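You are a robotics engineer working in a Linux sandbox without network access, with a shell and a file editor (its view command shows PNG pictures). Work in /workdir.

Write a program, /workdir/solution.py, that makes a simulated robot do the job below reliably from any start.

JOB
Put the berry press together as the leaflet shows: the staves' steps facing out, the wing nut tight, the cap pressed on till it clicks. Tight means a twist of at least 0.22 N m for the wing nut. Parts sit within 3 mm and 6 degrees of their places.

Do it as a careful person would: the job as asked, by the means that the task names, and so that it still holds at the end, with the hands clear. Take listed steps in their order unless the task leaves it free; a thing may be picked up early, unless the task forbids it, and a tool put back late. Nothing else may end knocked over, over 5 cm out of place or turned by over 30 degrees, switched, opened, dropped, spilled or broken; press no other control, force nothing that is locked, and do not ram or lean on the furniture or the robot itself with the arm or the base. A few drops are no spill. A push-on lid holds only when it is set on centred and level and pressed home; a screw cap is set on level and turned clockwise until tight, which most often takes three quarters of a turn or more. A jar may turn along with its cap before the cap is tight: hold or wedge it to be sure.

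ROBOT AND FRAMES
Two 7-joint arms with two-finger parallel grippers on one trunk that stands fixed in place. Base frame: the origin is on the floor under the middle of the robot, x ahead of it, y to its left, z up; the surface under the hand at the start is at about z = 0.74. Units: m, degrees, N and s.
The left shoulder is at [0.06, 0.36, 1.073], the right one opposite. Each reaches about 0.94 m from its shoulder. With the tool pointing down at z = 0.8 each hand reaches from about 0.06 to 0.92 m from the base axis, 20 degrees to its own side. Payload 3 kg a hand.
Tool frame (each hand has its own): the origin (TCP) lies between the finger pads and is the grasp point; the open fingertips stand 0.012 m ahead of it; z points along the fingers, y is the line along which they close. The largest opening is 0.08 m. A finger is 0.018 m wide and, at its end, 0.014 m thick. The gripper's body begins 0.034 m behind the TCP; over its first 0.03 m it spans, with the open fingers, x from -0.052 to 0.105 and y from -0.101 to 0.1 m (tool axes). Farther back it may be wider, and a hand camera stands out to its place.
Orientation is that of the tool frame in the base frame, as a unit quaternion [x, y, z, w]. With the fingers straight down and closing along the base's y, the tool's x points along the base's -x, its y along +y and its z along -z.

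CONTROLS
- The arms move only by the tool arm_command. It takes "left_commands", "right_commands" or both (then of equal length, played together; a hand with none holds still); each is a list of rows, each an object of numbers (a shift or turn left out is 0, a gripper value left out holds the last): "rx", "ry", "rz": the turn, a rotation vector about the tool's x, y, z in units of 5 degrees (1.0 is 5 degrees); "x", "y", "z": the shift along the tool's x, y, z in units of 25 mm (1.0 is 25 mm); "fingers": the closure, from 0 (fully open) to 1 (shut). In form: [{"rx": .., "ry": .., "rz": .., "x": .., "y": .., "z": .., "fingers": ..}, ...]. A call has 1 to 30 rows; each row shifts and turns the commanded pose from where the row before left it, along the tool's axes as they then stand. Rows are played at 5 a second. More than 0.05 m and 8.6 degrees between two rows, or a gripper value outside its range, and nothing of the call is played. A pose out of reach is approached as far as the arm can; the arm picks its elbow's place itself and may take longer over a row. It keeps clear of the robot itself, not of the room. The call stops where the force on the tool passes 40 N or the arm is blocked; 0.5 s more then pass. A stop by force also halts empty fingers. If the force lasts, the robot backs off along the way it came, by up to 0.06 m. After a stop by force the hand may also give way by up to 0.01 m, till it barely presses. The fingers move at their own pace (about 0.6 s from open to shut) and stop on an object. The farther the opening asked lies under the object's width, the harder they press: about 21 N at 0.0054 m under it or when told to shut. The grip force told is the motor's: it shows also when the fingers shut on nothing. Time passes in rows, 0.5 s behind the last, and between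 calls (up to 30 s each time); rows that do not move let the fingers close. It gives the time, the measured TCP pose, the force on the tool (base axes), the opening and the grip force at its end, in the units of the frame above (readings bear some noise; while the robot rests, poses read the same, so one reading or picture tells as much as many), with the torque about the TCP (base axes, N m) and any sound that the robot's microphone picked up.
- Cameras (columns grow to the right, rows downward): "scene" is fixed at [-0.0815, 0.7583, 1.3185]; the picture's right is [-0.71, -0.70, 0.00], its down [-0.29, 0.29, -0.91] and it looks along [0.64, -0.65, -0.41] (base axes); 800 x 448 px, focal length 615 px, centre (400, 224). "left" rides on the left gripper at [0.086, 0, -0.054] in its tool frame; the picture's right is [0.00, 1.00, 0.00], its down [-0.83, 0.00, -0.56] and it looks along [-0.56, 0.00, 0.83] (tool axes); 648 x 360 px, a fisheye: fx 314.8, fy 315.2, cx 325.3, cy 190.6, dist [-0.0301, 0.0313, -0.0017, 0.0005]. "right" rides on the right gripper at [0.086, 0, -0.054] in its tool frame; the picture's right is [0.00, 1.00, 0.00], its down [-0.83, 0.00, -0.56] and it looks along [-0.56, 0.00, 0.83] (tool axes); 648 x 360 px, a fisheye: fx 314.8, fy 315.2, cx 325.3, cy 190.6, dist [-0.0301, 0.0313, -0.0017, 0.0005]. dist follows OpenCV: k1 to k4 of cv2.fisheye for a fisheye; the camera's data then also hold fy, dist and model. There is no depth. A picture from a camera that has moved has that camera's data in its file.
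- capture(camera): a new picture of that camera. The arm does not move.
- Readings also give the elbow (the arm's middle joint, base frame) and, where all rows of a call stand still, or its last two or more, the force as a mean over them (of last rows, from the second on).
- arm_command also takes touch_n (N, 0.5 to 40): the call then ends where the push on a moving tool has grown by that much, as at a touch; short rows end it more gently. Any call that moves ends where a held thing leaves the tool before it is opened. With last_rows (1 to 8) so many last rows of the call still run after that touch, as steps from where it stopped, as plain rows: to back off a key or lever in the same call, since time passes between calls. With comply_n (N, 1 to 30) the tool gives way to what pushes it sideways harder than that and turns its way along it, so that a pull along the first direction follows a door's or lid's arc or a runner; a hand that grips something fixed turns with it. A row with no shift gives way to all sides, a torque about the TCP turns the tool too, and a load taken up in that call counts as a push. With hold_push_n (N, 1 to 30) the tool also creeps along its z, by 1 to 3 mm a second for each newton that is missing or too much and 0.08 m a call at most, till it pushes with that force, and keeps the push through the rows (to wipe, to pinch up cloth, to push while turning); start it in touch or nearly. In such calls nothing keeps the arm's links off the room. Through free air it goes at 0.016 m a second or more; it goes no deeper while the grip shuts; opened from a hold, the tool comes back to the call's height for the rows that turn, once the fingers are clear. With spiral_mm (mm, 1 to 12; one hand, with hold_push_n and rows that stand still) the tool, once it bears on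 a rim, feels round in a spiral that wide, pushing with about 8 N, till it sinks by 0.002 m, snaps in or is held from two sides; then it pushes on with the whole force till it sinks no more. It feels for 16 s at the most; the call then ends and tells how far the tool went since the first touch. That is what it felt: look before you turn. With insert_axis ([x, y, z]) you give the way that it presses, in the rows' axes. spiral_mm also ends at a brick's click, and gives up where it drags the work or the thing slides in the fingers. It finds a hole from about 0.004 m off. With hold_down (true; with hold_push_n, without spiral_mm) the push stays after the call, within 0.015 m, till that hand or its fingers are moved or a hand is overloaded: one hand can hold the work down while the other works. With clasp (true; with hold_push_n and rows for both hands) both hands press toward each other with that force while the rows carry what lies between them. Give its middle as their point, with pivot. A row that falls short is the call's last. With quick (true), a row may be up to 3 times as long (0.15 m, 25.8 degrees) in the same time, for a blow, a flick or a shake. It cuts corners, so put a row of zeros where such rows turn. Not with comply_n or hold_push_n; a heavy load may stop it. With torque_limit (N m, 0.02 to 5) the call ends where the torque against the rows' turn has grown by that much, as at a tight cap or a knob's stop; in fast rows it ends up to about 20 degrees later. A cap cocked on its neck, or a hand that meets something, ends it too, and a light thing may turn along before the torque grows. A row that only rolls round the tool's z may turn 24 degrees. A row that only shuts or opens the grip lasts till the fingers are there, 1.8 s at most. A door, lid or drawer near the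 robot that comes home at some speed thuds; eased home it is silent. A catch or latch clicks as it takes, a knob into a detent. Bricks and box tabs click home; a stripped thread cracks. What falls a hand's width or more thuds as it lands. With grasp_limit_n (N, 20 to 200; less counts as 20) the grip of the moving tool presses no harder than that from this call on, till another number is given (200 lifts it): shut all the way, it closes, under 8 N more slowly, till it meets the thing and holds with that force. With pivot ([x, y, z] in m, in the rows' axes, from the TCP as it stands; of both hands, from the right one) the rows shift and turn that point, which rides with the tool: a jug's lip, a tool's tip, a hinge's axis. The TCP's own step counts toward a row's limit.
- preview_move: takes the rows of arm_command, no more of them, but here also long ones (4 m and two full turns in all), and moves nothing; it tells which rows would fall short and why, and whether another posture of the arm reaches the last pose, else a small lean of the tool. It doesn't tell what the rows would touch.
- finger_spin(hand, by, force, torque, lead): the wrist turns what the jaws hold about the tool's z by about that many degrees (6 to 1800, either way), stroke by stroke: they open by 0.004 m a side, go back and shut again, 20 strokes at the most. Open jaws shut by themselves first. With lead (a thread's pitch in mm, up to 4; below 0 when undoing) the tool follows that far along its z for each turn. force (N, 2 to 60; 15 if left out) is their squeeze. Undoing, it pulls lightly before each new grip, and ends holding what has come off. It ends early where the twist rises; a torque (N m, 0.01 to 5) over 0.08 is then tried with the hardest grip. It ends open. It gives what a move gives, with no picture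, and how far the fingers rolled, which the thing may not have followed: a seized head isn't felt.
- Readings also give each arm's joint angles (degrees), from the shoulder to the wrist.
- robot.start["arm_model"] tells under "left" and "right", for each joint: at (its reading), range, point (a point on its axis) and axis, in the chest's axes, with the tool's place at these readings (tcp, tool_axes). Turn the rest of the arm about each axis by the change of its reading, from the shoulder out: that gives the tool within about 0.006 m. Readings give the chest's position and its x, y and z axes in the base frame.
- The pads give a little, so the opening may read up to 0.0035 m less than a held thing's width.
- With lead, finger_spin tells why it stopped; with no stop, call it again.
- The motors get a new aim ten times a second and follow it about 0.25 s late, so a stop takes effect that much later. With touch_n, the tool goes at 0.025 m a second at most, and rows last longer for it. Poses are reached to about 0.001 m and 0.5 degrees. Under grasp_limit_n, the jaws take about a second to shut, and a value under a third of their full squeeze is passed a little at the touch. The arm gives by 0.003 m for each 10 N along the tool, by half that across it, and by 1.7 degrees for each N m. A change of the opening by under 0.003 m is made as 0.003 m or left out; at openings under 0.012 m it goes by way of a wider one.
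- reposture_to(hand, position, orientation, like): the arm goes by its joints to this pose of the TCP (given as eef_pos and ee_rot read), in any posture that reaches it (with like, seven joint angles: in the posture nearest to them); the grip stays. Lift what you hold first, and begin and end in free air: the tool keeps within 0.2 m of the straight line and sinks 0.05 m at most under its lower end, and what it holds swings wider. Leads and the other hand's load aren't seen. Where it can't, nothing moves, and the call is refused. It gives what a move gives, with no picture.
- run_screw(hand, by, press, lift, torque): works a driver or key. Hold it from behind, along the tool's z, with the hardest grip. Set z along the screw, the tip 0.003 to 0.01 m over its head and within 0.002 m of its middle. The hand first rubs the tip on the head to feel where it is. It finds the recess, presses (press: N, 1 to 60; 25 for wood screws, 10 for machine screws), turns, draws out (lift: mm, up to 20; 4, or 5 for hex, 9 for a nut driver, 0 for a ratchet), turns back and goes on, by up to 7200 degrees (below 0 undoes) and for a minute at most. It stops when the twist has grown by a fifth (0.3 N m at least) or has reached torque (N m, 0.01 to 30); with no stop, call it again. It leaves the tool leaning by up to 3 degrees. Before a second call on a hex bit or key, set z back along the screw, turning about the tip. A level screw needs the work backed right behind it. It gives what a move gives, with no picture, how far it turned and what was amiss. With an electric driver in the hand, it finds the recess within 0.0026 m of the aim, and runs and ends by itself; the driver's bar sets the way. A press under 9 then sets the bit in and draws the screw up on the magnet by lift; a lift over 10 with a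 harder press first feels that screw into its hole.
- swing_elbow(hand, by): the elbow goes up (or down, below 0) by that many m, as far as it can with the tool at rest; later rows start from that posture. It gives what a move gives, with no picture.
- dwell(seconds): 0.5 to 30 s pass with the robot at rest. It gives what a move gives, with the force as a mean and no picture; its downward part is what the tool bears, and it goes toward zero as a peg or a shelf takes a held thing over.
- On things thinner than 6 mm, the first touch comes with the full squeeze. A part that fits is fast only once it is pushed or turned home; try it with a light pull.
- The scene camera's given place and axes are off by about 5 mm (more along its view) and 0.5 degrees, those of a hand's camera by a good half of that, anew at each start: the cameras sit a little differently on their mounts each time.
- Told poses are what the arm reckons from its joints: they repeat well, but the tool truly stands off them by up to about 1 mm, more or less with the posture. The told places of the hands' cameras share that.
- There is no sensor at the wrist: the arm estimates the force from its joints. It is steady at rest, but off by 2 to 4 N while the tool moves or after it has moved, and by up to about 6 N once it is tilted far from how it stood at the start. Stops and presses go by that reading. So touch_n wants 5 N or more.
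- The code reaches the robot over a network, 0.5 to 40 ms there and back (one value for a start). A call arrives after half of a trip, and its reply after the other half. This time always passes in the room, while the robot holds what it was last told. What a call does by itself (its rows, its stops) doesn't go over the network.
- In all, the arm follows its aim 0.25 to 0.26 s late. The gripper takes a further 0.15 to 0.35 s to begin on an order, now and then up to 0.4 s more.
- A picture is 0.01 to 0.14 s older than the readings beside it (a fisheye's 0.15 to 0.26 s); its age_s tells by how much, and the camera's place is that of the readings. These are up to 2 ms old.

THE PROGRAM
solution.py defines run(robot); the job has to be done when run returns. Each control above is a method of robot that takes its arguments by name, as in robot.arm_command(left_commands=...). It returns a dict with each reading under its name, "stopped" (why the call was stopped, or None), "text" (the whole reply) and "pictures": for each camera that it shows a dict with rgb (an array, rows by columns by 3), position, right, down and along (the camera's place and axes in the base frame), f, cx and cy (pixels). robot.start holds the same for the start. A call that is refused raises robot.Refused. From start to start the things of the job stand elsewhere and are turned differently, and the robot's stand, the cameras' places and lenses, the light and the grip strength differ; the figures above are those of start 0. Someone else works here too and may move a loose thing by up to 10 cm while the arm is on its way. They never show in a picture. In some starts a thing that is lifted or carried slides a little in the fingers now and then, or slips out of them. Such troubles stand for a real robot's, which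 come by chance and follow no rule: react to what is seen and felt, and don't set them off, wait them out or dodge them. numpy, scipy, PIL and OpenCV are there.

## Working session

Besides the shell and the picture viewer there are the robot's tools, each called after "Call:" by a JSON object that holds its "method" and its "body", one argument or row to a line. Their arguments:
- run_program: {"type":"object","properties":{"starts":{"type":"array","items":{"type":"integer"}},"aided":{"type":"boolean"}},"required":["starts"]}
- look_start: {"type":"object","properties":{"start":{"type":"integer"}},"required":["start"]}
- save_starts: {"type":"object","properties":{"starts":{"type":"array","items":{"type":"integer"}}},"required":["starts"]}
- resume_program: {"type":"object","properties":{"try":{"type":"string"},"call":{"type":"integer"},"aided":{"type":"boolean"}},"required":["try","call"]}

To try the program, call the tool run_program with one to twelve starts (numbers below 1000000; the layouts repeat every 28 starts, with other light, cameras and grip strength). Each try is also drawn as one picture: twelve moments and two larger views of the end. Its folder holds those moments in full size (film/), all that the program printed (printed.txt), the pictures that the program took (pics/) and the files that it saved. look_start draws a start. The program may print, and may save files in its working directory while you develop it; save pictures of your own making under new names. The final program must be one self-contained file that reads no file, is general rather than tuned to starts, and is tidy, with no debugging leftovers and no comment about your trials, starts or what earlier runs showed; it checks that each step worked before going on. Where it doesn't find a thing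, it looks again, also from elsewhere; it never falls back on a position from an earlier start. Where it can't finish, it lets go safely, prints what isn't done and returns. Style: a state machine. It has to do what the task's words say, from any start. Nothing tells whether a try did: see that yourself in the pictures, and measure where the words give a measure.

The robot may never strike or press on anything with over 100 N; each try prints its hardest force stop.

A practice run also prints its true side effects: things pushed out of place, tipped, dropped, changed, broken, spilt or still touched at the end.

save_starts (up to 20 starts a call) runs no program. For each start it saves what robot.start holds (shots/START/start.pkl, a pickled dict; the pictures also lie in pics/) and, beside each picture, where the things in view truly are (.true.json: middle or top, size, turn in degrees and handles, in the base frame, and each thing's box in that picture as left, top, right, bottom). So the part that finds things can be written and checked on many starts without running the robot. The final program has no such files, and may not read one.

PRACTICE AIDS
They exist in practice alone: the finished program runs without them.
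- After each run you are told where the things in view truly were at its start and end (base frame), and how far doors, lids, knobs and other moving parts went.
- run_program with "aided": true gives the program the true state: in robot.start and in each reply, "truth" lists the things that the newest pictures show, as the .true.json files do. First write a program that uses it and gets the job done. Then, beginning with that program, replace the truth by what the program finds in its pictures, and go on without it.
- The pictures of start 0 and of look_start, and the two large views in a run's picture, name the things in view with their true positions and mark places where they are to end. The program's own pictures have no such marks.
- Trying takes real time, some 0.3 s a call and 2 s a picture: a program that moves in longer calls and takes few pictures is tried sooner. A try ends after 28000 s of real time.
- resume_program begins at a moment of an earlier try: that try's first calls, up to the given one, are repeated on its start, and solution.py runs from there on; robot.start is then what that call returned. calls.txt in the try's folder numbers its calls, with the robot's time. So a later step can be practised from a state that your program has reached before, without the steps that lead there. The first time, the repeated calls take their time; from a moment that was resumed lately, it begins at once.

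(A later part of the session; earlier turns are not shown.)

```bash
cd /workdir; cat src/j_*.py
```

```text
# ---------------------------------------------------------------- judging what a view shows

DOUBTED = 0.3
IN_HAND = spread((3, 0.7, 3), (1.5, 6, 1.5))
NEARLY_FIXED = spread((1.5, 1.5, 1), (0, 0, 1))
ON_SPINDLE = spread((1.5, 1.5, 3), (0, 0, 20))
IN_SEAT = spread((1.5, 1.5, 3), (2, 2, 3))


def without(things, thing):
    return [other for other in things if other is not thing]


def in_hand(load, view, others):
    """The held part as the view shows it; it may have slid or swung between the pads."""
    def fitted(slides):
        guesses = [Thing(load.kind, view.tool @ pose((x * MM, 0, z * MM), turn("y", swing)) @ load.where)
                   for x, z, swing in slides]
        return best_fit(guesses, [view], others, IN_HAND, view.tool)

    held = fitted([(0, 0, 0), (0, 5, 0), (-4, 0, 0), (4, 0, 0), (0, 0, -6), (0, 0, 6)])
    if held.agreement < 0.55:
        wider = fitted(itertools.product((-7, 0, 7), (-7, 0, 7, 14), (-30, -15, 0, 15, 30)))
        held = wider if wider.evidence > 1.3 * held.evidence else held
    return held


def is_near(thing, where):
    """Whether a thing is at that pose, or at one that looks the same."""
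    twins = where @ same_poses(thing.kind)
    return (norm(thing.middle - apply(where, thing.kind.shape.middle)) < 4 * MM
            and min(angle_between(thing.where, twin) for twin in twins) < (10 if thing.kind.fold > 8 else 6))


def as_seated(thing, views, others):
    """The part as the views show it, if it sits where it is thought to; else None."""
    guesses = [Thing(thing.kind, raised(thing.where, rise * MM)) for rise in (0, 5, 11, 18)]
    seen = best_fit(guesses, views, others, IN_SEAT)
    return seen if seen.agreement > DOUBTED and is_near(seen, thing.where) else None


def bench_views(arm, turns):
    """Poses from which to see the arm's half of the bench; each further turn looks from elsewhere."""
    spots = ((0.50, 0.44, 10), (0.72, 0.48, 0), (0.82, 0.32, -10), (0.68, 0.18, 0), (0.50, 0.16, 10))
    yaw, back = ((0, 0), (-80, 0.06), (-160, 0.12))[turns % 3]
    return [pose((x - back, arm.sign * y, 1.04), tool_axes(arm.sign * yaw, 0 if yaw else lean)) for x, y, lean in spots]


def press_views(arm, base, turns):
    """Poses from which to see the press from all sides."""
    sides = ((40, 0, 0.05, 0.99), (-30, -15, 0.12, 1.0), (-100, 0, 0.05, 1.02), (-170, 0, 0.05, 0.99))
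    yaws = [arm.sign * (yaw + 25 * (turns % 3)) for yaw, *_ in sides]
    return [pose(base.where[:3, 3] * (1, 1, 0) - heading(yaw) * back + height * UP, tool_axes(yaw, lean))
            for yaw, (_, lean, back, height) in zip(yaws, sides)]


# ---------------------------------------------------------------- the job

MOST_MISHAPS = 25
MOST_TRIPS = 45
MOST_STROKES = 30
HARD = 7.0
PITCH = 2 * MM
NUT_TIGHT_Z = TABLE_Z + 151 * MM
TWIST_NM = 0.45


class Job:
    """The state machine. Each state is a method that returns the next one; a mishap leads to recover."""

    def __init__(self, robot):
        self.robot = robot
        self.arms = [Arm(robot, "left"), Arm(robot, "right")]
        self.arm, self.base, self.trip = self.arms[0], None, None
        self.fixed, self.seated, self.loose = [], [], []
        self.views, self.doubts, self.hardness = [], [], {}
        self.mishaps = self.trips = self.searches = self.misses = self.strokes = self.stalls = 0
        self.tight = self.clicked = False

    def run(self):
        state = self.locate
        while state:
            try:
                state = state()
            except (Mishap, self.robot.Refused) as mishap:
                print(f"{state.__name__}: {mishap}")
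                self.mishaps += 1
                if self.mishaps < MOST_MISHAPS:
                    state = self.recover
                else:
                    state = self.finish if self.mishaps < MOST_MISHAPS + 2 else None
        undone = [f"{kind.name} not on" for kind in self.wanting]
        undone += ["wing nut not tight"] * (not self.tight) + ["cap not clicked home"] * (not self.clicked)
        print("NOT DONE: " + ", ".join(undone) if undone else "The press is together.")

    # ------------------------------------------------------------ what is known

    @property
    def things(self):
        return [*self.fixed, *self.seated, *self.loose]

    @property
    def room(self):
        return Room(self.things)

    @property
    def wanting(self):
        """The parts still to go on, in the leaflet's order."""
        kinds = list(LEAFLET_ORDER)
        for thing in self.seated:
            kinds.remove(thing.kind)
        return kinds

    def engage(self, arm):
        """Makes an arm the one at work, with the other out of its way."""
        for other in without(self.arms, arm):
            self.arm = other
            other.park(self.room)
        self.arm = arm
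        if abs(arm.joints[2]) > 35:
            arm.park(self.room)

    def look_from(self, arm, poses):
        self.engage(arm)
        views, room = [], self.room
        for where in map(arm.within_reach, poses):
            if find_route(arm.chain, arm.joints, arm.tool, where, room, FULL_OPENING):
                arm.travel(where, room, FULL_OPENING)
                views.append(arm.look())
        if not views:
            raise Mishap("there is no place to look from")
        return views

    def doubt(self, thing):
        """Calls for a new survey, unless one has found the thing at this place after the same doubt."""
        if all(norm(thing.middle - place) > 8 * MM for place in self.doubts):
            self.doubts.append(thing.middle)
            raise Mishap(f"the {thing.kind.name} isn't seen where it was")

    # ------------------------------------------------------------ states: finding things

    def locate(self):
        """Finds the press's base and the leaflet, and calibrates both cameras on the base."""
        wide = [self.look_from(arm, bench_views(arm, self.mishaps)) for arm in self.arms]
        middle = [views[-1] for views in wide]
        hull = Hull(middle, [], (0.45, -0.35, TABLE_Z), (0.95, 0.35, TABLE_Z + 0.06))
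        found = find(BASE, 1, hull, middle, [], believed=0.25)
        if not found:
            raise Mishap("the base isn't seen")
        base, close = found[0], {}
        for arm, views in zip(self.arms[::-1], wide[::-1]):
            close[arm] = self.look_from(arm, press_views(arm, found[0], self.mishaps))[::-1] + views[-2:]
            base = calibrate(arm.camera, base, close[arm])
        views = [view for views in close.values() for view in views]
        base = max((rate(fit(twin, views[:4], [], ON_BENCH), views, []) for twin in look_alikes(base, True)),
                   key=lambda twin: twin.evidence)
        bases = [calibrate(arm.camera, base, close[arm]) for arm in self.arms]
        base = rate(fit(Thing(BASE, raised(bases[0].where, TABLE_Z - bases[0].where[2, 3])), views, [], ON_BENCH), views, [])
        if base.agreement < DOUBTED:
            raise Mishap("the base isn't seen clearly")
        self.views = views + [view for views in wide for view in views[:-2]]
        leaflet = find_leaflet(base, nearest_views(apply(base.where, (0.2, 0.03, 0.03)), self.views, 8))
        self.base, self.fixed = base, [base, leaflet, Thing(WALLS, base.where)]
        return self.take_stock

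    def survey(self):
        """Looks at the whole bench anew."""
        self.views = []
        for arm in (self.arm, *without(self.arms, self.arm)):
            poses = press_views(arm, self.base, self.searches)[::-1] + bench_views(arm, self.searches)[::-1]
            self.views += self.look_from(arm, poses)
        return self.take_stock

    def take_stock(self):
        """Checks the parts that went on last, and finds all loose things in the views."""
        self.loose = []
        for thing in [thing for thing in self.seated if thing.kind is self.seated[-1].kind]:
            if not as_seated(thing, nearest_views(thing.middle, self.views), without(self.things, thing)):
                self.seated.remove(thing)
        sought = sorted([RACK, *self.wanting], key=lambda kind: -kind.shape.area)
        for resting, height in ((True, 0.1), (False, 0.21)):
            if sought:
                corners = self.base.where[:3, 3] + ((-0.47, -0.72, 0), (0.39, 0.72, height))
                hull = Hull(self.views, self.fixed + self.seated, *corners)
                for thing in self.loose:
                    hull.erase(thing)
                for kind in dict.fromkeys(sought):
                    for thing in find(kind, sought.count(kind), hull, self.views, self.things, resting):
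                        sought.remove(kind)
                        self.enter(thing)
        built = built_press(self.base)
        self.hardness = {thing: hardness(self.arms, thing, [thing, *self.fixed, *built[:last_step(thing.kind)]])
                         for thing in self.loose if thing.kind in GRIPS}
        self.searches = self.searches + 1 if sought else 0
        if self.searches % 3:
            raise Mishap("not seen: " + ", ".join(kind.name for kind in sought))
        return self.choose

    def enter(self, thing):
        """Notes a thing that was found: as seated if it is the next part and at a seat, else as loose."""
        if thing.kind in self.wanting[:1]:
            for seat in seat_goal(thing.kind, self.base, self.seated).poses:
                if is_near(thing, seat):
                    return self.seated.append(Thing(thing.kind, seat))
        self.loose.append(thing)

    # ------------------------------------------------------------ states: one part's trip

    def errands(self, kind):
        """Pairs of a thing and whether it is to go on the press, the most pressing first.

        A thing that the growing press would shut in goes first; one that can't go straight on is set down for a better
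        grip; and what stands in the way is moved.
        """
        movable = sorted(self.hardness.keys() & set(self.loose), key=lambda thing: -self.hardness[thing])
        due = [thing for thing in movable if thing.kind is kind]
        for thing in movable:
            if self.hardness[thing] > HARD or (thing in due and not thing.upright):
                yield from [(thing, True)] * (thing in due) + [(thing, False)]
        yield from ((thing, on_press) for on_press in (True, False) for thing in due)
        gaps = {thing: min((norm(thing.middle - other.middle) for other in due), default=1) for thing in movable}
        yield from ((thing, False) for thing in sorted(gaps, key=gaps.get) if 0 < gaps[thing] < 0.2)

    def bench_goal(self, thing):
        return bench_goal(thing.kind, thing.middle, self.base, Room(without(self.things, thing)))

    def is_passable(self, trip):
        """Whether the arm has a way from its home to the part, and on to the goal."""
        arm, others = trip.arm, Room(without(self.things, trip.thing))
        there = find_route(arm.chain, arm.home_joints, arm.home, trip.pick, self.room, trip.grip.opening)
        return there and find_route(arm.chain, there[1], trip.pick, trip.over_target, others, trip.grip.width, trip.load)

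    def choose(self):
        """Decides on the next step."""
        if self.seated and self.seated[-1].kind is NUT and not self.tight:
            return self.straddle_nut
        if not self.wanting:
            return self.finish if self.clicked else self.press_cap
        self.trips += 1
        if self.trips > MOST_TRIPS:
            return self.finish
        kind = self.wanting[0]
        for thing, on_press in self.errands(kind):
            goal = seat_goal(kind, self.base, self.seated) if on_press else self.bench_goal(thing)
            self.trip = next(filter(self.is_passable, trips(self.arms, thing, goal, self.things)), None)
            if self.trip:
                return self.approach
        self.searches += 1
        self.mishaps += 3
        raise Mishap(f"no {kind.name} can be taken")

    def approach(self):
        """Brings the hand over the part, and checks that it and its neighbours are where they were."""
        trip, thing, arm = self.trip, self.trip.thing, self.trip.arm
        self.engage(arm)
        if not find_route(arm.chain, arm.joints, arm.tool, trip.pick, self.room, max(arm.opening, trip.grip.opening)):
            arm.park(self.room)
        arm.travel(trip.pick, self.room, trip.grip.opening)
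        view = arm.look()
        for other in without(self.loose, thing):
            if norm((other.middle - thing.middle)[:2]) < 0.2 and view.inside(view.project(other.middle), 25):
                rest = without(self.things, other)
                seen = rate(fit(other, [view], rest, ON_BENCH), [view], rest)
                if seen.shown > 0.6 and (seen.agreement < DOUBTED / 2 or norm(seen.middle - other.middle) > 10 * MM):
                    self.doubt(other)
        others = without(self.things, thing)
        if thing.on_bench:
            yaws = (0,) if thing.kind.fold > 8 and thing.upright else (0, -15, 15)
            turns = [pose(thing.middle, turn("z", yaw)) @ pose(-thing.middle) for yaw in yaws]
            seen = best_fit([Thing(thing.kind, spin @ thing.where) for spin in turns], [view], others, ON_BENCH)
        else:
            seen = rate(fit(thing, [view, *nearest_views(thing.middle, self.views, 3)], others, ANYHOW), [view], others)
        if seen.agreement < DOUBTED or norm(seen.middle - thing.middle) > 10 * MM:
            self.doubt(thing)
        else:
            trip.pick, thing.where = seen.where @ inverse(thing.where) @ trip.pick, seen.where
        if pick_crowding(self.room, trip.pick, trip.grip.opening, SCRAPING) == np.inf:
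            return self.choose
        return self.pick

    def pick(self):
        trip, arm = self.trip, self.arm
        if arm.feel_down(trip.pick) > 3 * MM:
            raise Mishap(f"the hand met something over the {trip.thing.kind.name}")
        arm.set_fingers(0)
        if abs(arm.opening - trip.grip.width) > 4.5 * MM:
            arm.set_fingers(trip.grip.opening)
            raise Mishap(f"the fingers didn't close on the {trip.thing.kind.name}")
        self.loose.remove(trip.thing)
        arm.holding, self.misses = True, 0
        return self.carry

    def carry(self):
        self.arm.travel(self.trip.over_target, self.room, self.trip.grip.width, self.trip.load)
        return self.line_up

    def take_aim(self):
        """Measures how the part is held and where its goal is. Returns the tool's pose with the part at the goal."""
        trip, view = self.trip, self.arm.look()
        held = in_hand(trip.load, view, self.things)
        if held.agreement < DOUBTED and trip.goal.on_press:
            raise Mishap(f"the {held.kind.name} isn't seen in the fingers")
        if held.agreement >= DOUBTED:
            trip.grip.tool = inverse(held.where) @ view.tool
        anchor = self.seated[0] if held.kind is STAVE and trip.goal.on_press else self.base
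        if not trip.goal.on_press:
            return trip.target @ trip.grip.tool
        seen = fit(anchor, [view], [held, *without(self.things, anchor)], NEARLY_FIXED, reaches=(4, 2.5, 1.5, 1.5))
        return seen.where @ inverse(anchor.where) @ trip.target @ trip.grip.tool

    def release_rise(self):
        trip = self.trip
        rise, cost = release_rise(self.room, trip.target @ trip.grip.tool, trip.grip.opening, trip.goal, SCRAPING)
        if cost == np.inf or self.arm.chain.strain(trip.over_target[None])[0] == np.inf:
            raise Mishap(f"the {trip.thing.kind.name} has slid too far in the fingers")
        return rise

    def line_up(self):
        """Brings the part from high up to just over its goal."""
        placed = self.take_aim()
        self.release_rise()
        if self.arm.feel_down(raised(placed, self.trip.goal.hover)) > 3 * MM:
            return self.try_again
        return self.insert

    def insert(self):
        """Lowers the part into its goal and lets it go."""
        trip, arm, placed = self.trip, self.arm, self.take_aim()
        aside = MM * heading(120 * self.misses) * (self.misses > 1)
        end = shifted(placed, aside + self.release_rise() * UP)
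        if arm.feel_down(end, step=2.5 * MM) > 2.5 * MM and trip.goal.on_press:
            return self.try_again
        arm.set_fingers(trip.grip.opening)
        arm.rise(45 * MM)
        return self.check if trip.goal.on_press else self.survey

    def try_again(self):
        """Lifts a part that met something on its way in."""
        self.misses += 1
        self.arm.rise(max(8 * MM, self.trip.over_target[2, 3] + 5 * MM - self.arm.tool[2, 3]))
        if self.misses > 4:
            raise Mishap(f"the {self.trip.thing.kind.name} won't go in")
        return self.line_up

    def check(self):
        """Sees that the part sits in its place."""
        placed = Thing(self.trip.thing.kind, self.trip.target)
        seen = as_seated(placed, [self.arm.look()], self.things)
        self.seated.append(placed)
        if not seen:
            raise Mishap(f"the {placed.kind.name} isn't seen in its place")
        return self.choose

    # ------------------------------------------------------------ states: the nut and the cap

    def reach_down_to(self, point, yaw=0.0):
        """Brings the better placed hand, open and upright, over a point on the spindle's axis; returns its pose there."""
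        tools = {arm: pose(point, tool_axes(arm.middle_yaw(point) + yaw)) for arm in self.arms}
        self.engage(min(self.arms, key=lambda arm: arm.chain.strain(tools[arm][None])[0] - 0.3 * (arm is self.arm)))
        self.arm.travel(tools[self.arm], self.room, FULL_OPENING)
        return tools[self.arm]

    def straddle_nut(self):
        """Sets the open fingers beside the nut's wing tips."""
        if self.arm_short_of(self.reach_down_to(apply(self.seated[-1].where, 13 * MM * UP), -90)):
            raise Mishap("the hand met something over the wing nut")
        self.stalls = 0
        return self.turn_nut

    def arm_short_of(self, tool):
        return self.arm.feel_down(tool) > 3 * MM

    def turn_nut(self):
        """One clockwise stroke of up to about half a turn. The nut is tight when it is down and stalls twice running."""
        arm, nut = self.arm, self.seated[-1]
        self.strokes += 1
        if self.strokes > MOST_STROKES:
            return self.finish
        guesses = [Thing(NUT, nut.where @ flat_pose(0, 0, 0, yaw)) for yaw in range(0, 180, 20)]
        seen = best_fit(guesses, [arm.look()], without(self.things, nut), ON_SPINDLE)
        if seen.agreement < DOUBTED:
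            raise Mishap("the wing nut isn't seen on the spindle")
        gap, point = seen.where[2, 3] - NUT_TIGHT_Z, apply(seen.where, 13 * MM * UP)
        last = arm.middle_yaw(point) - 90
        first = last + 20 + (yaw_of(seen.where) + 90 - last - 20) % 180
        now = last + wrap(spin_between(pose(axes=DOWN), arm.tool) - last)
        now += 360 * (now < last - 80)
        arm.play(rolling(arm.tool[:3, 3], point, now, first, 8), rest=1)
        arm.set_fingers(0)
        if arm.opening < 60 * MM:
            arm.set_fingers(FULL_OPENING)
            raise Mishap("the fingers didn't close on the wing tips")
        push = 2 * MM * UP * (gap > 9 * MM)  # so that the thread takes
        poses = rolling(point - push, point - push - PITCH * (first - last) / 360 * UP, first, last, 8 if gap > 3 * MM else 3.5)
        stalled = arm.play(poses, torque_limit=TWIST_NM)
        nut.where = pose(raised(seen.where, 0)[:3, 3] * UP + nut.where[:3, 3] * (1, 1, 0), seen.where[:3, :3])
        arm.set_fingers(FULL_OPENING)
        self.stalls = self.stalls + 1 if stalled and gap < 2.5 * MM else 0
        self.tight = self.stalls > 1
        if self.tight:
            arm.rise(45 * MM)
        return self.choose if self.tight else self.turn_nut

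    def press_cap(self):
        """Presses the cap with the shut fingertips, harder each time, till it clicks."""
        cap = self.seated[-1]
        touch = self.reach_down_to(apply(cap.where, 30 * MM * UP))
        arm = self.arm
        arm.set_fingers(0)
        for force in (22, 30, 36, 40):
            arm.feel_down(raised(touch, 4 * MM))
            arm.play(path_between(arm.aim, raised(touch, -40 * MM), step=2.5 * MM), touch_n=force)
            self.clicked = bool(re.search("snap|click", str(arm.reading.get("heard"))))
            arm.rise(touch[2, 3] + 15 * MM - arm.tool[2, 3])
            if self.clicked:
                return self.choose
        self.mishaps += 5
        raise Mishap("the cap didn't click")

    # ------------------------------------------------------------ states: setbacks and the end

    def recover(self):
        """Sets a held part down on the bench; with empty hands, looks at everything again."""
        arm, trip = self.arm, self.trip
        arm.holding = arm.holding and arm.opening > trip.grip.width - 5 * MM
        if not arm.holding:
            return self.survey if self.base else self.locate
        trip.goal, self.misses = self.bench_goal(trip.thing), 0
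        target = best_place(arm, self.room, trip.grip, trip.goal)[1]
        if target is None:
            return self.put_back
        trip.target = trip.goal.poses[target]
        return self.carry

    def put_back(self):
        """Lets the held part go where it was taken from."""
        arm, trip = self.arm, self.trip
        arm.travel(trip.pick, self.room, trip.grip.width, trip.load)
        arm.feel_down(raised(trip.pick, MM))
        arm.set_fingers(trip.grip.opening)
        return self.survey

    def finish(self):
        """Lets go and takes both hands clear."""
        if self.arm.holding:
            self.put_back()
        for arm in (self.arm, *without(self.arms, self.arm)):
            arm.park(self.room)


def run(robot):
    Job(robot).run()
```

```bash
cd /workdir; cat devwrap.py; echo ------; cat cases.py; echo -----; cat v3.py; echo -----; cat rec.py; echo ----; cat t9.py; echo ----; cat t10.py; echo ---; cat dev.py; ls runs; ls runs/023*
```

```text
# ---- development wrapper (not part of the final program)
import pickle as _pk, time as _tm, os as _os
np.set_printoptions(suppress=True, precision=1, linewidth=250)
_NAME={RING:'socket ring',STAVE:'oak stave',HOOP:'top hoop',PLATE:'pressing plate',SPACER:'spacer block',WASHER:'thrust washer',NUT:'wing nut',CAP:'spindle cap'}
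class _L: f=None; truth=[]; clock=0; n=0
def _log(*a): print(*a,file=_L.f,flush=True)
def _terr(t):
    c=[x for x in _L.truth if x['name']==_NAME.get(t.kind)]
    if not c: return '(no truth)'
    x=min(c,key=lambda x:norm(np.array(x['centre'])-t.middle)); e=(t.middle-x['centre'])*1000
    dy=wrap(yaw_of(t.where)-x['yaw'],360/t.kind.fold) if t.kind.fold<20 else 0
    return f"e{e} dy{dy:.0f} tilt{tilt_of(t.where):.0f}/{x['tilt']} true{np.array(x['centre'])*1000}"
class _Rec:
    def __init__(s,robot): s.r=robot; s.start=robot.start; s.Refused=robot.Refused; s.f=open('rec.pkl','wb'); s.keep('start',{},robot.start)
    def keep(s,name,kw,r):
        d=dict(r); d['pictures']={k:{a:b for a,b in p.items() if a!='rgb'} for k,p in r.get('pictures',{}).items()}; _pk.dump((name,kw,d),s.f); s.f.flush()
    def __getattr__(s,name):
        def call(**kw):
            _L.n+=1
            try: r=getattr(s.r,name)(**kw)
            except s.Refused as e: s.keep(name,kw,{'refused':str(e)}); raise
            s.keep(name,kw,r); _note(name,kw,r); return r
        return call
def _note(name,kw,r):
    if name=='capture': _L.truth=r.get('truth') or []; _L.pic={a:b for a,b in r['pictures'][kw['camera']].items() if a!='rgb'}; return
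    _L.clock=r['clock']; h=kw.get('hand') or ('left' if 'left_commands' in kw else 'right')
    if r['stopped'] or r.get('heard') or 'torque_limit' in kw:
        _log('    #',_L.n,(r['stopped'] or '')[-70:],r.get('heard',''),np.array(r[h+'_eef_pos'])*1000,'F',r[h+'_wrist_force'],'T',r[h+'_torque'],'op',r[h+'_opening'])
_in_hand,_as_seated=in_hand,as_seated
def in_hand(load,view,others):
    h=_in_hand(load,view,others); d=inverse(view.tool)@h.where@inverse(load.where)
    _log(f'    #{_L.n} in_hand a{h.agreement:.2f} slid{d[:3,3]*1000} {Rotation.from_matrix(d[:3,:3]).as_rotvec(degrees=True)}',_terr(h)); return h
def as_seated(thing,views,others):
    s=best_fit([Thing(thing.kind, raised(thing.where, r * MM)) for r in (0, 5, 11, 18)],views,others,IN_SEAT); r=_as_seated(thing,views,others)
    _log(f'    #{_L.n} seated {thing.kind.name} {bool(r)} a{s.agreement:.2f} sh{s.shown:.2f} d{(s.middle-thing.middle)*1000} {angle_between(s.where,thing.where):.1f}',_terr(s)); return r
_look=Arm.look
def look(a):
    v=_look(a); J=_L.job; p=J.trip; S=lambda x:[(t.kind.name,t.where) for t in x]
    _pk.dump(dict(n=_L.n,side=a.side,state=_L.state,mount=a.camera.mount,bench=a.camera.bench,tool=a.tool,opening=a.opening,fixed=S(J.fixed),seated=S(J.seated),loose=S(J.loose),truth=_L.truth,pic=_L.pic,
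        trip=p and dict(kind=p.thing.kind.name,where=p.thing.where,hold=p.grip.tool,target=p.target,pick=p.pick,on_press=p.goal.on_press,width=p.grip.width)),_L.cases); _L.cases.flush(); return v
Arm.look=look
def _wrap(name):
    f=getattr(Job,name)
    def g(J):
        t0=_tm.process_time(); _L.job=J; _L.state=name
        try: r=f(J)
        except Exception as e: _log(f'{name} #{_L.n} t{_L.clock} FAILED {type(e).__name__} {e}'); raise
        finally:
            if name in('take_stock','choose'): _pk.dump([[(t.kind.name,t.where) for t in x] for x in(J.fixed,J.seated,J.loose)],open(f'world_{_L.n:03d}.pkl','wb'))
        p=J.trip; x=''
        if name=='choose' and r.__name__=='approach':
            g=p.grip; x=f"{p.thing.kind.name}{'' if p.goal.on_press else ' STAGE'} {p.thing.middle*1000} {p.arm.side} w{g.width*1000:.0f} l{180-tilt_of(g.tool):.0f} z{g.tool[2,3]*1000:.0f} c{p.cost:.1f} cpu{_tm.process_time()-t0:.1f}"
        if name=='approach': x=_terr(p.thing)+f' h{(J.arm.tool[2,3]-p.pick[2,3])*1000:.0f}'
        if name=='pick': x=f'op{J.arm.opening*1000:.1f}'
        if name=='take_stock': x=' '.join(f'{t.kind.name[:4]}:{t.agreement:.2f}'+('' if t.on_bench and t.upright else f'({t.middle*1000} tilt{tilt_of(t.where):.0f})') for t in J.loose)
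        if name=='locate': x=f'{J.base.where[:3,3]*1000} {yaw_of(J.base.where):.1f} a{J.base.agreement:.2f} leaf{(J.fixed[1].where[:3,3]-J.base.where[:3,3])*1000}'
        if name=='turn_nut': x=_terr(J.seated[-1])+f' stalls{J.stalls}'
        if x or name in('survey','recover','try_again','finish','press_cap'): _log(('' if name=='choose' else '  ')+f'{name} #{_L.n} t{_L.clock}',x)
        return r
    g.__name__=name; setattr(Job,name,g)
for _n in 'locate survey take_stock choose approach pick carry line_up insert try_again check straddle_nut turn_nut press_cap recover put_back finish'.split(): _wrap(_n)
def run(robot):
    _L.f=open('log.txt','w'); _L.cases=open('cases.pkl','wb'); t=_tm.time()
    Job(_Rec(robot)).run(); _log('real',round(_tm.time()-t),'cpu',round(_tm.process_time()),'clock',_L.clock)
------
import os; os.environ['OPENBLAS_NUM_THREADS']='1'
exec(open('/workdir/dev.py').read())
from PIL import Image
import types
def cases(run):
    out=[]; f=open(f'/workdir/runs/{run}/cases.pkl','rb')
    try:
        while True: out.append(types.SimpleNamespace(**pickle.load(f),run=run))
    except EOFError: pass
    files=sorted(glob.glob(f'/workdir/runs/{run}/pics/*_*.png'),key=lambda p:int(os.path.basename(p).split('_')[0])); files=[p for p in files if not os.path.basename(p).startswith('000')]
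    for c,p in zip(out,files): c.file=p; assert c.side in p
    last={c.side:c.mount for c in out}
    for c in out:
        if c.state=='locate': c.mount=last[c.side]
    return out
def view_of(c):
    cam=Camera(); cam.mount=c.mount; cam.bench=c.bench
    return View(dict(c.pic,rgb=np.array(Image.open(c.file).convert('RGB'))),cam,c.tool,c.opening)
def things_of(c): return [Thing(KIND[n],w) for n,w in c.fixed+c.seated+c.loose]
-----
exec(open('cases.py').read())
def true_thing(c,kind,near):
    x=min([x for x in c.truth if x['name']==NAME[kind]],key=lambda x:norm(np.array(x['centre'])-near)); R=turn('z',x['yaw'])
    return Thing(kind,pose(np.array(x['centre'])-R@kind.shape.middle,R))
if __name__=='__main__':
  A={c.n:c for c in cases('023_start30')}; B={c.n:c for c in cases('023_start32')}; ims=[]
  for c,k in((A[326],NUT),(A[475],NUT),(A[169],HOOP),(A[242],NUT),(B[318],STAVE),(A[141],STAVE)):
    v=view_of(c); t=true_thing(c,k,c.tool[:3,3]); ims.append(draw(v,[t],things_of(c) if c.state!='turn_nut' and c.state!='approach' else []))
  mont(ims,'pics/a.png',2,1.3)
-----
import pickle,sys,numpy as np
from scipy.spatial.transform import Rotation
def rec(run):
    out=[]; f=open(f'/workdir/runs/{run}/rec.pkl','rb')
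    try:
        while True: out.append(pickle.load(f))
    except EOFError: return out
if __name__=='__main__':
    np.set_printoptions(suppress=True,precision=1,linewidth=250)
    R=rec(sys.argv[1])
    for n in range(int(sys.argv[2]),int(sys.argv[3])+1):
        name,kw,r=R[n]
        if name=='capture':
            t=[(x['centre'],x['yaw'],x['tilt']) for x in r.get('truth') or [] if len(sys.argv)>4 and sys.argv[4] in x['name']]; print(n,'capture',t); continue
        if 'refused' in r: print(n,r); continue
        h=kw.get('hand') or ('left' if 'left_commands' in kw else 'right'); rows=kw.get(h+'_commands',[])
        M=Rotation.from_quat(r[h+'_ee_rot']).as_matrix()
        print(n,h[0],r['clock'],len(rows),{k:v for k,v in kw.items() if k in('touch_n','torque_limit')},rows[0].get('fingers','') if rows else name,np.array(r[h+'_eef_pos'])*1000,f'yaw{np.degrees(np.arctan2(-M[1,0],-M[0,0])):.0f} lean{np.degrees(np.arccos(-M[2,2])):.1f}','op',r[h+'_opening'],'F',r[h+'_wrist_force'],'Tz',r[h+'_torque'][2],np.array(r[h+'_joint angles']).astype(int),(r['stopped'] or '')[:70],r.get('heard',''))
----
import os; os.environ['OPENBLAS_NUM_THREADS']='1'
exec(open('dev.py').read())
import tl,types
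robot=types.SimpleNamespace(start=tl.start(0))
def dry(K,name):
    J=Job(robot); J.base=K[0]; J.fixed=K[:3]; J.loose=K[3:]; t0=time.time(); print(name,end=' ')
    def hard():
        built=built_press(J.base); J.hardness={t:hardness(J.arms,t,[t,*J.fixed,*built[:last_step(t.kind)]]) for t in J.loose if t.kind in GRIPS}
    hard(); print('hard',[(t.kind.name[:4],round(h,1)) for t,h in J.hardness.items() if h>2.5],round(time.time()-t0,1))
    J.tight=True
    while J.wanting and J.trips<25:
        try: J.choose()
        except Mishap as m: print('STUCK',m); break
        p=J.trip; g=p.grip; t=p.thing; J.loose.remove(t); rise,_=release_rise(J.room,p.target@g.tool,g.opening,p.goal)
        print(f"{t.kind.name[:3]}{'' if p.goal.on_press else '-STAGE'}:{p.arm.side[0]} w{g.width*1000:.0f} l{180-tilt_of(g.tool):.0f} z{g.tool[2,3]*1000:.0f} d{rise*1000:.0f} c{p.cost:.1f}",end='|')
        t.where=p.target
        if p.goal.on_press: J.seated.append(t)
        else:
            J.loose.append(t)
            if not t.on_bench and tilt_of(t.where)<60: t.where=t.kind.resting(np.eye(3),*t.middle[:2])
            hard()
    print(round(time.time()-t0,1))
if __name__=='__main__':
  for s in sys.argv[1:]:
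    m,W=pickle.load(open(f'/workdir/world{s}.pkl','rb')); dry([Thing(KIND[n],w) for n,w in W],s)
----
exec(open('v3.py').read().split("if __name__")[0])
import tl
def stock(C,V):
    T=list({(x['name'],tuple(x['centre'])):x for c in C for x in c.truth}.values()); return T
for run_ in sys.argv[1:]:
    A=cases(run_); C=[c for c in A if c.state=='locate']; V=[view_of(c) for c in C]; T=stock(C,V); t0=time.time()
    J=Job(types.SimpleNamespace(start=tl.start(0))); J.fixed=[Thing(KIND[n],w) for n,w in A[-1].fixed]; J.base=J.fixed[0]; J.views=V
    try: J.take_stock()
    except Mishap as m: print(m)
    out=[]
    for f in J.loose:
        if f.kind is RACK: continue
        e,dy,dt=terr(f,T); out.append(f'{f.agreement:.2f}'+(f' {f.kind.name}!e{e} y{dy:.0f} t{dt:.0f}' if norm(e)>3 or abs(dy)>3 or abs(dt)>3 else ''))
    print(run_,' '.join(out),round(time.time()-t0))
---
import glob,pickle,time,sys
for _f in sorted(glob.glob('/workdir/src/*.py')): exec(compile(open(_f).read(),_f,'exec'))
np.set_printoptions(suppress=True,precision=2,linewidth=200)
from mont import mont
def load(run,tag='',cams=None):
    cams=cams or {h:Camera() for h in('left','right')}; V=[]
    for f in sorted(glob.glob(f'/workdir/runs/{run}/cap_*{tag}.pkl')):
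        d=pickle.load(open(f,'rb')); h=d['hand']; r=d['r']
        v=View(d['pic'],cams[h],pose(r[h+'_eef_pos'],Rotation.from_quat(r[h+'_ee_rot']).as_matrix()),r[h+'_opening']); v.d=d; v.hand=h; v.name=f; V.append(v)
    return V,cams
PAL=np.array([(128,128,128),(0,0,255),(255,0,0),(255,160,0),(160,0,200),(255,255,0),(0,200,0)],float)
def labels(v): return (np.tensordot(v.colours.astype(np.float32)/255,PAL,(0,0))).clip(0,255).astype(np.uint8)
def draw(v,things,others=(),zoom=1,crop=False,fingers=True):
    im=cv2.resize(v.image.clip(0,255).astype(np.uint8),None,fx=zoom,fy=zoom,interpolation=cv2.INTER_CUBIC); ps=[]
    for t in things:
        o=Outline(v,t,[x for x in [*things,*others] if x is not t]+(v.fingers if fingers else []))
        if not len(o.points): continue
        p=np.round((v.project(apply(t.where,o.points))+.5)*zoom-.5).astype(int); ps.append(p); im[p[:,1],p[:,0]]=(0,255,255)
        if zoom>1: im[p[:,1]+1,p[:,0]]=im[p[:,1],p[:,0]+1]=(0,255,255)
    if crop and ps:
        p=np.concatenate(ps); lo=np.maximum(p.min(0)-crop,0); hi=p.max(0)+crop; im=im[lo[1]:hi[1],lo[0]:hi[0]]
    return im
NAME={RING:'socket ring',STAVE:'oak stave',HOOP:'top hoop',PLATE:'pressing plate',SPACER:'spacer block',WASHER:'thrust washer',NUT:'wing nut',CAP:'spindle cap'}
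def terr(t,T):
    c=[x for x in T if x['name']==NAME[t.kind]]
    if not c: return None
    x=min(c,key=lambda x:norm(np.array(x['centre'])-t.middle)); e=(t.middle-x['centre'])*1000
    dy=wrap(yaw_of(t.where)-x['yaw'],360/t.kind.fold) if t.kind.fold<20 else 0
    return e,dy,tilt_of(t.where)-x['tilt']
KIND={k.name:k for k in(BASE,RACK,LEAFLET,WALLS,RING,STAVE,HOOP,PLATE,SPACER,WASHER,NUT,CAP)}
def world(s):
    V,cams=load(f'022_start{s}'); m,W=pickle.load(open(f'/workdir/world{s}.pkl','rb'))
    for h in cams: cams[h].mount=m[h]
    T=list({(x['name'],tuple(x['centre'])):x for v in V for x in v.d['truth']}.values())
    return V,[Thing(KIND[n],w) for n,w in W],T
def from_truth(T):
    out=[]; K={v:k for k,v in NAME.items()}
    for x in T:
        k=K[x['name']]; R=turn('z',x['yaw'])
        if x['tilt']>45: R=turn('z',x['yaw'])@(turn('y',90) if x['centre'][2]<.75 else turn('y',90)@turn('z',90))
        out.append(Thing(k,k.resting(R,*x['centre'][:2])))
    return out
003_start12
004_start0
005_start0
006_start0
007_start0
008_start0
009_start0
010_start0
011_start0
012_start0
013_start0
014_start0
015_start0
016_start0
017_start0
018_start0
019_start0
020_start0
021_start28
021_start29
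022_start30
022_start32
022_start34
022_start36
022_start38
022_start40
022_start42
022_start44
022_start49
022_start50
022_start52
022_start55
023_start30
023_start32
runs/023_start30:
calls.txt
cases.pkl
film
film.png
log.txt
pics
printed.txt
re
rec.pkl
solution.py
world_039.pkl
world_055.pkl
world_072.pkl
world_084.pkl
world_097.pkl
world_111.pkl
world_123.pkl
world_135.pkl
world_147.pkl
world_159.pkl
world_175.pkl
world_191.pkl
world_205.pkl
world_217.pkl
world_232.pkl
world_309.pkl
world_322.pkl
world_366.pkl
world_413.pkl
world_460.pkl
world_517.pkl
world_574.pkl
world_621.pkl
world_680.pkl
world_748.pkl
world_764.pkl
world_843.pkl
world_856.pkl
world_862.pkl

runs/023_start32:
calls.txt
cases.pkl
film
film.png
log.txt
pics
printed.txt
re
rec.pkl
solution.py
world_040.pkl
world_079.pkl
world_1026.pkl
world_1065.pkl
world_1109.pkl
world_1148.pkl
world_1211.pkl
world_129.pkl
world_168.pkl
world_203.pkl
world_217.pkl
world_233.pkl
world_278.pkl
world_315.pkl
world_387.pkl
world_423.pkl
world_457.pkl
world_508.pkl
world_546.pkl
world_580.pkl
world_636.pkl
world_673.pkl
world_730.pkl
world_769.pkl
world_803.pkl
world_818.pkl
world_830.pkl
world_843.pkl
world_856.pkl
world_869.pkl
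world_881.pkl
world_896.pkl
world_912.pkl
world_925.pkl
world_937.pkl
world_952.pkl
world_965.pkl
```

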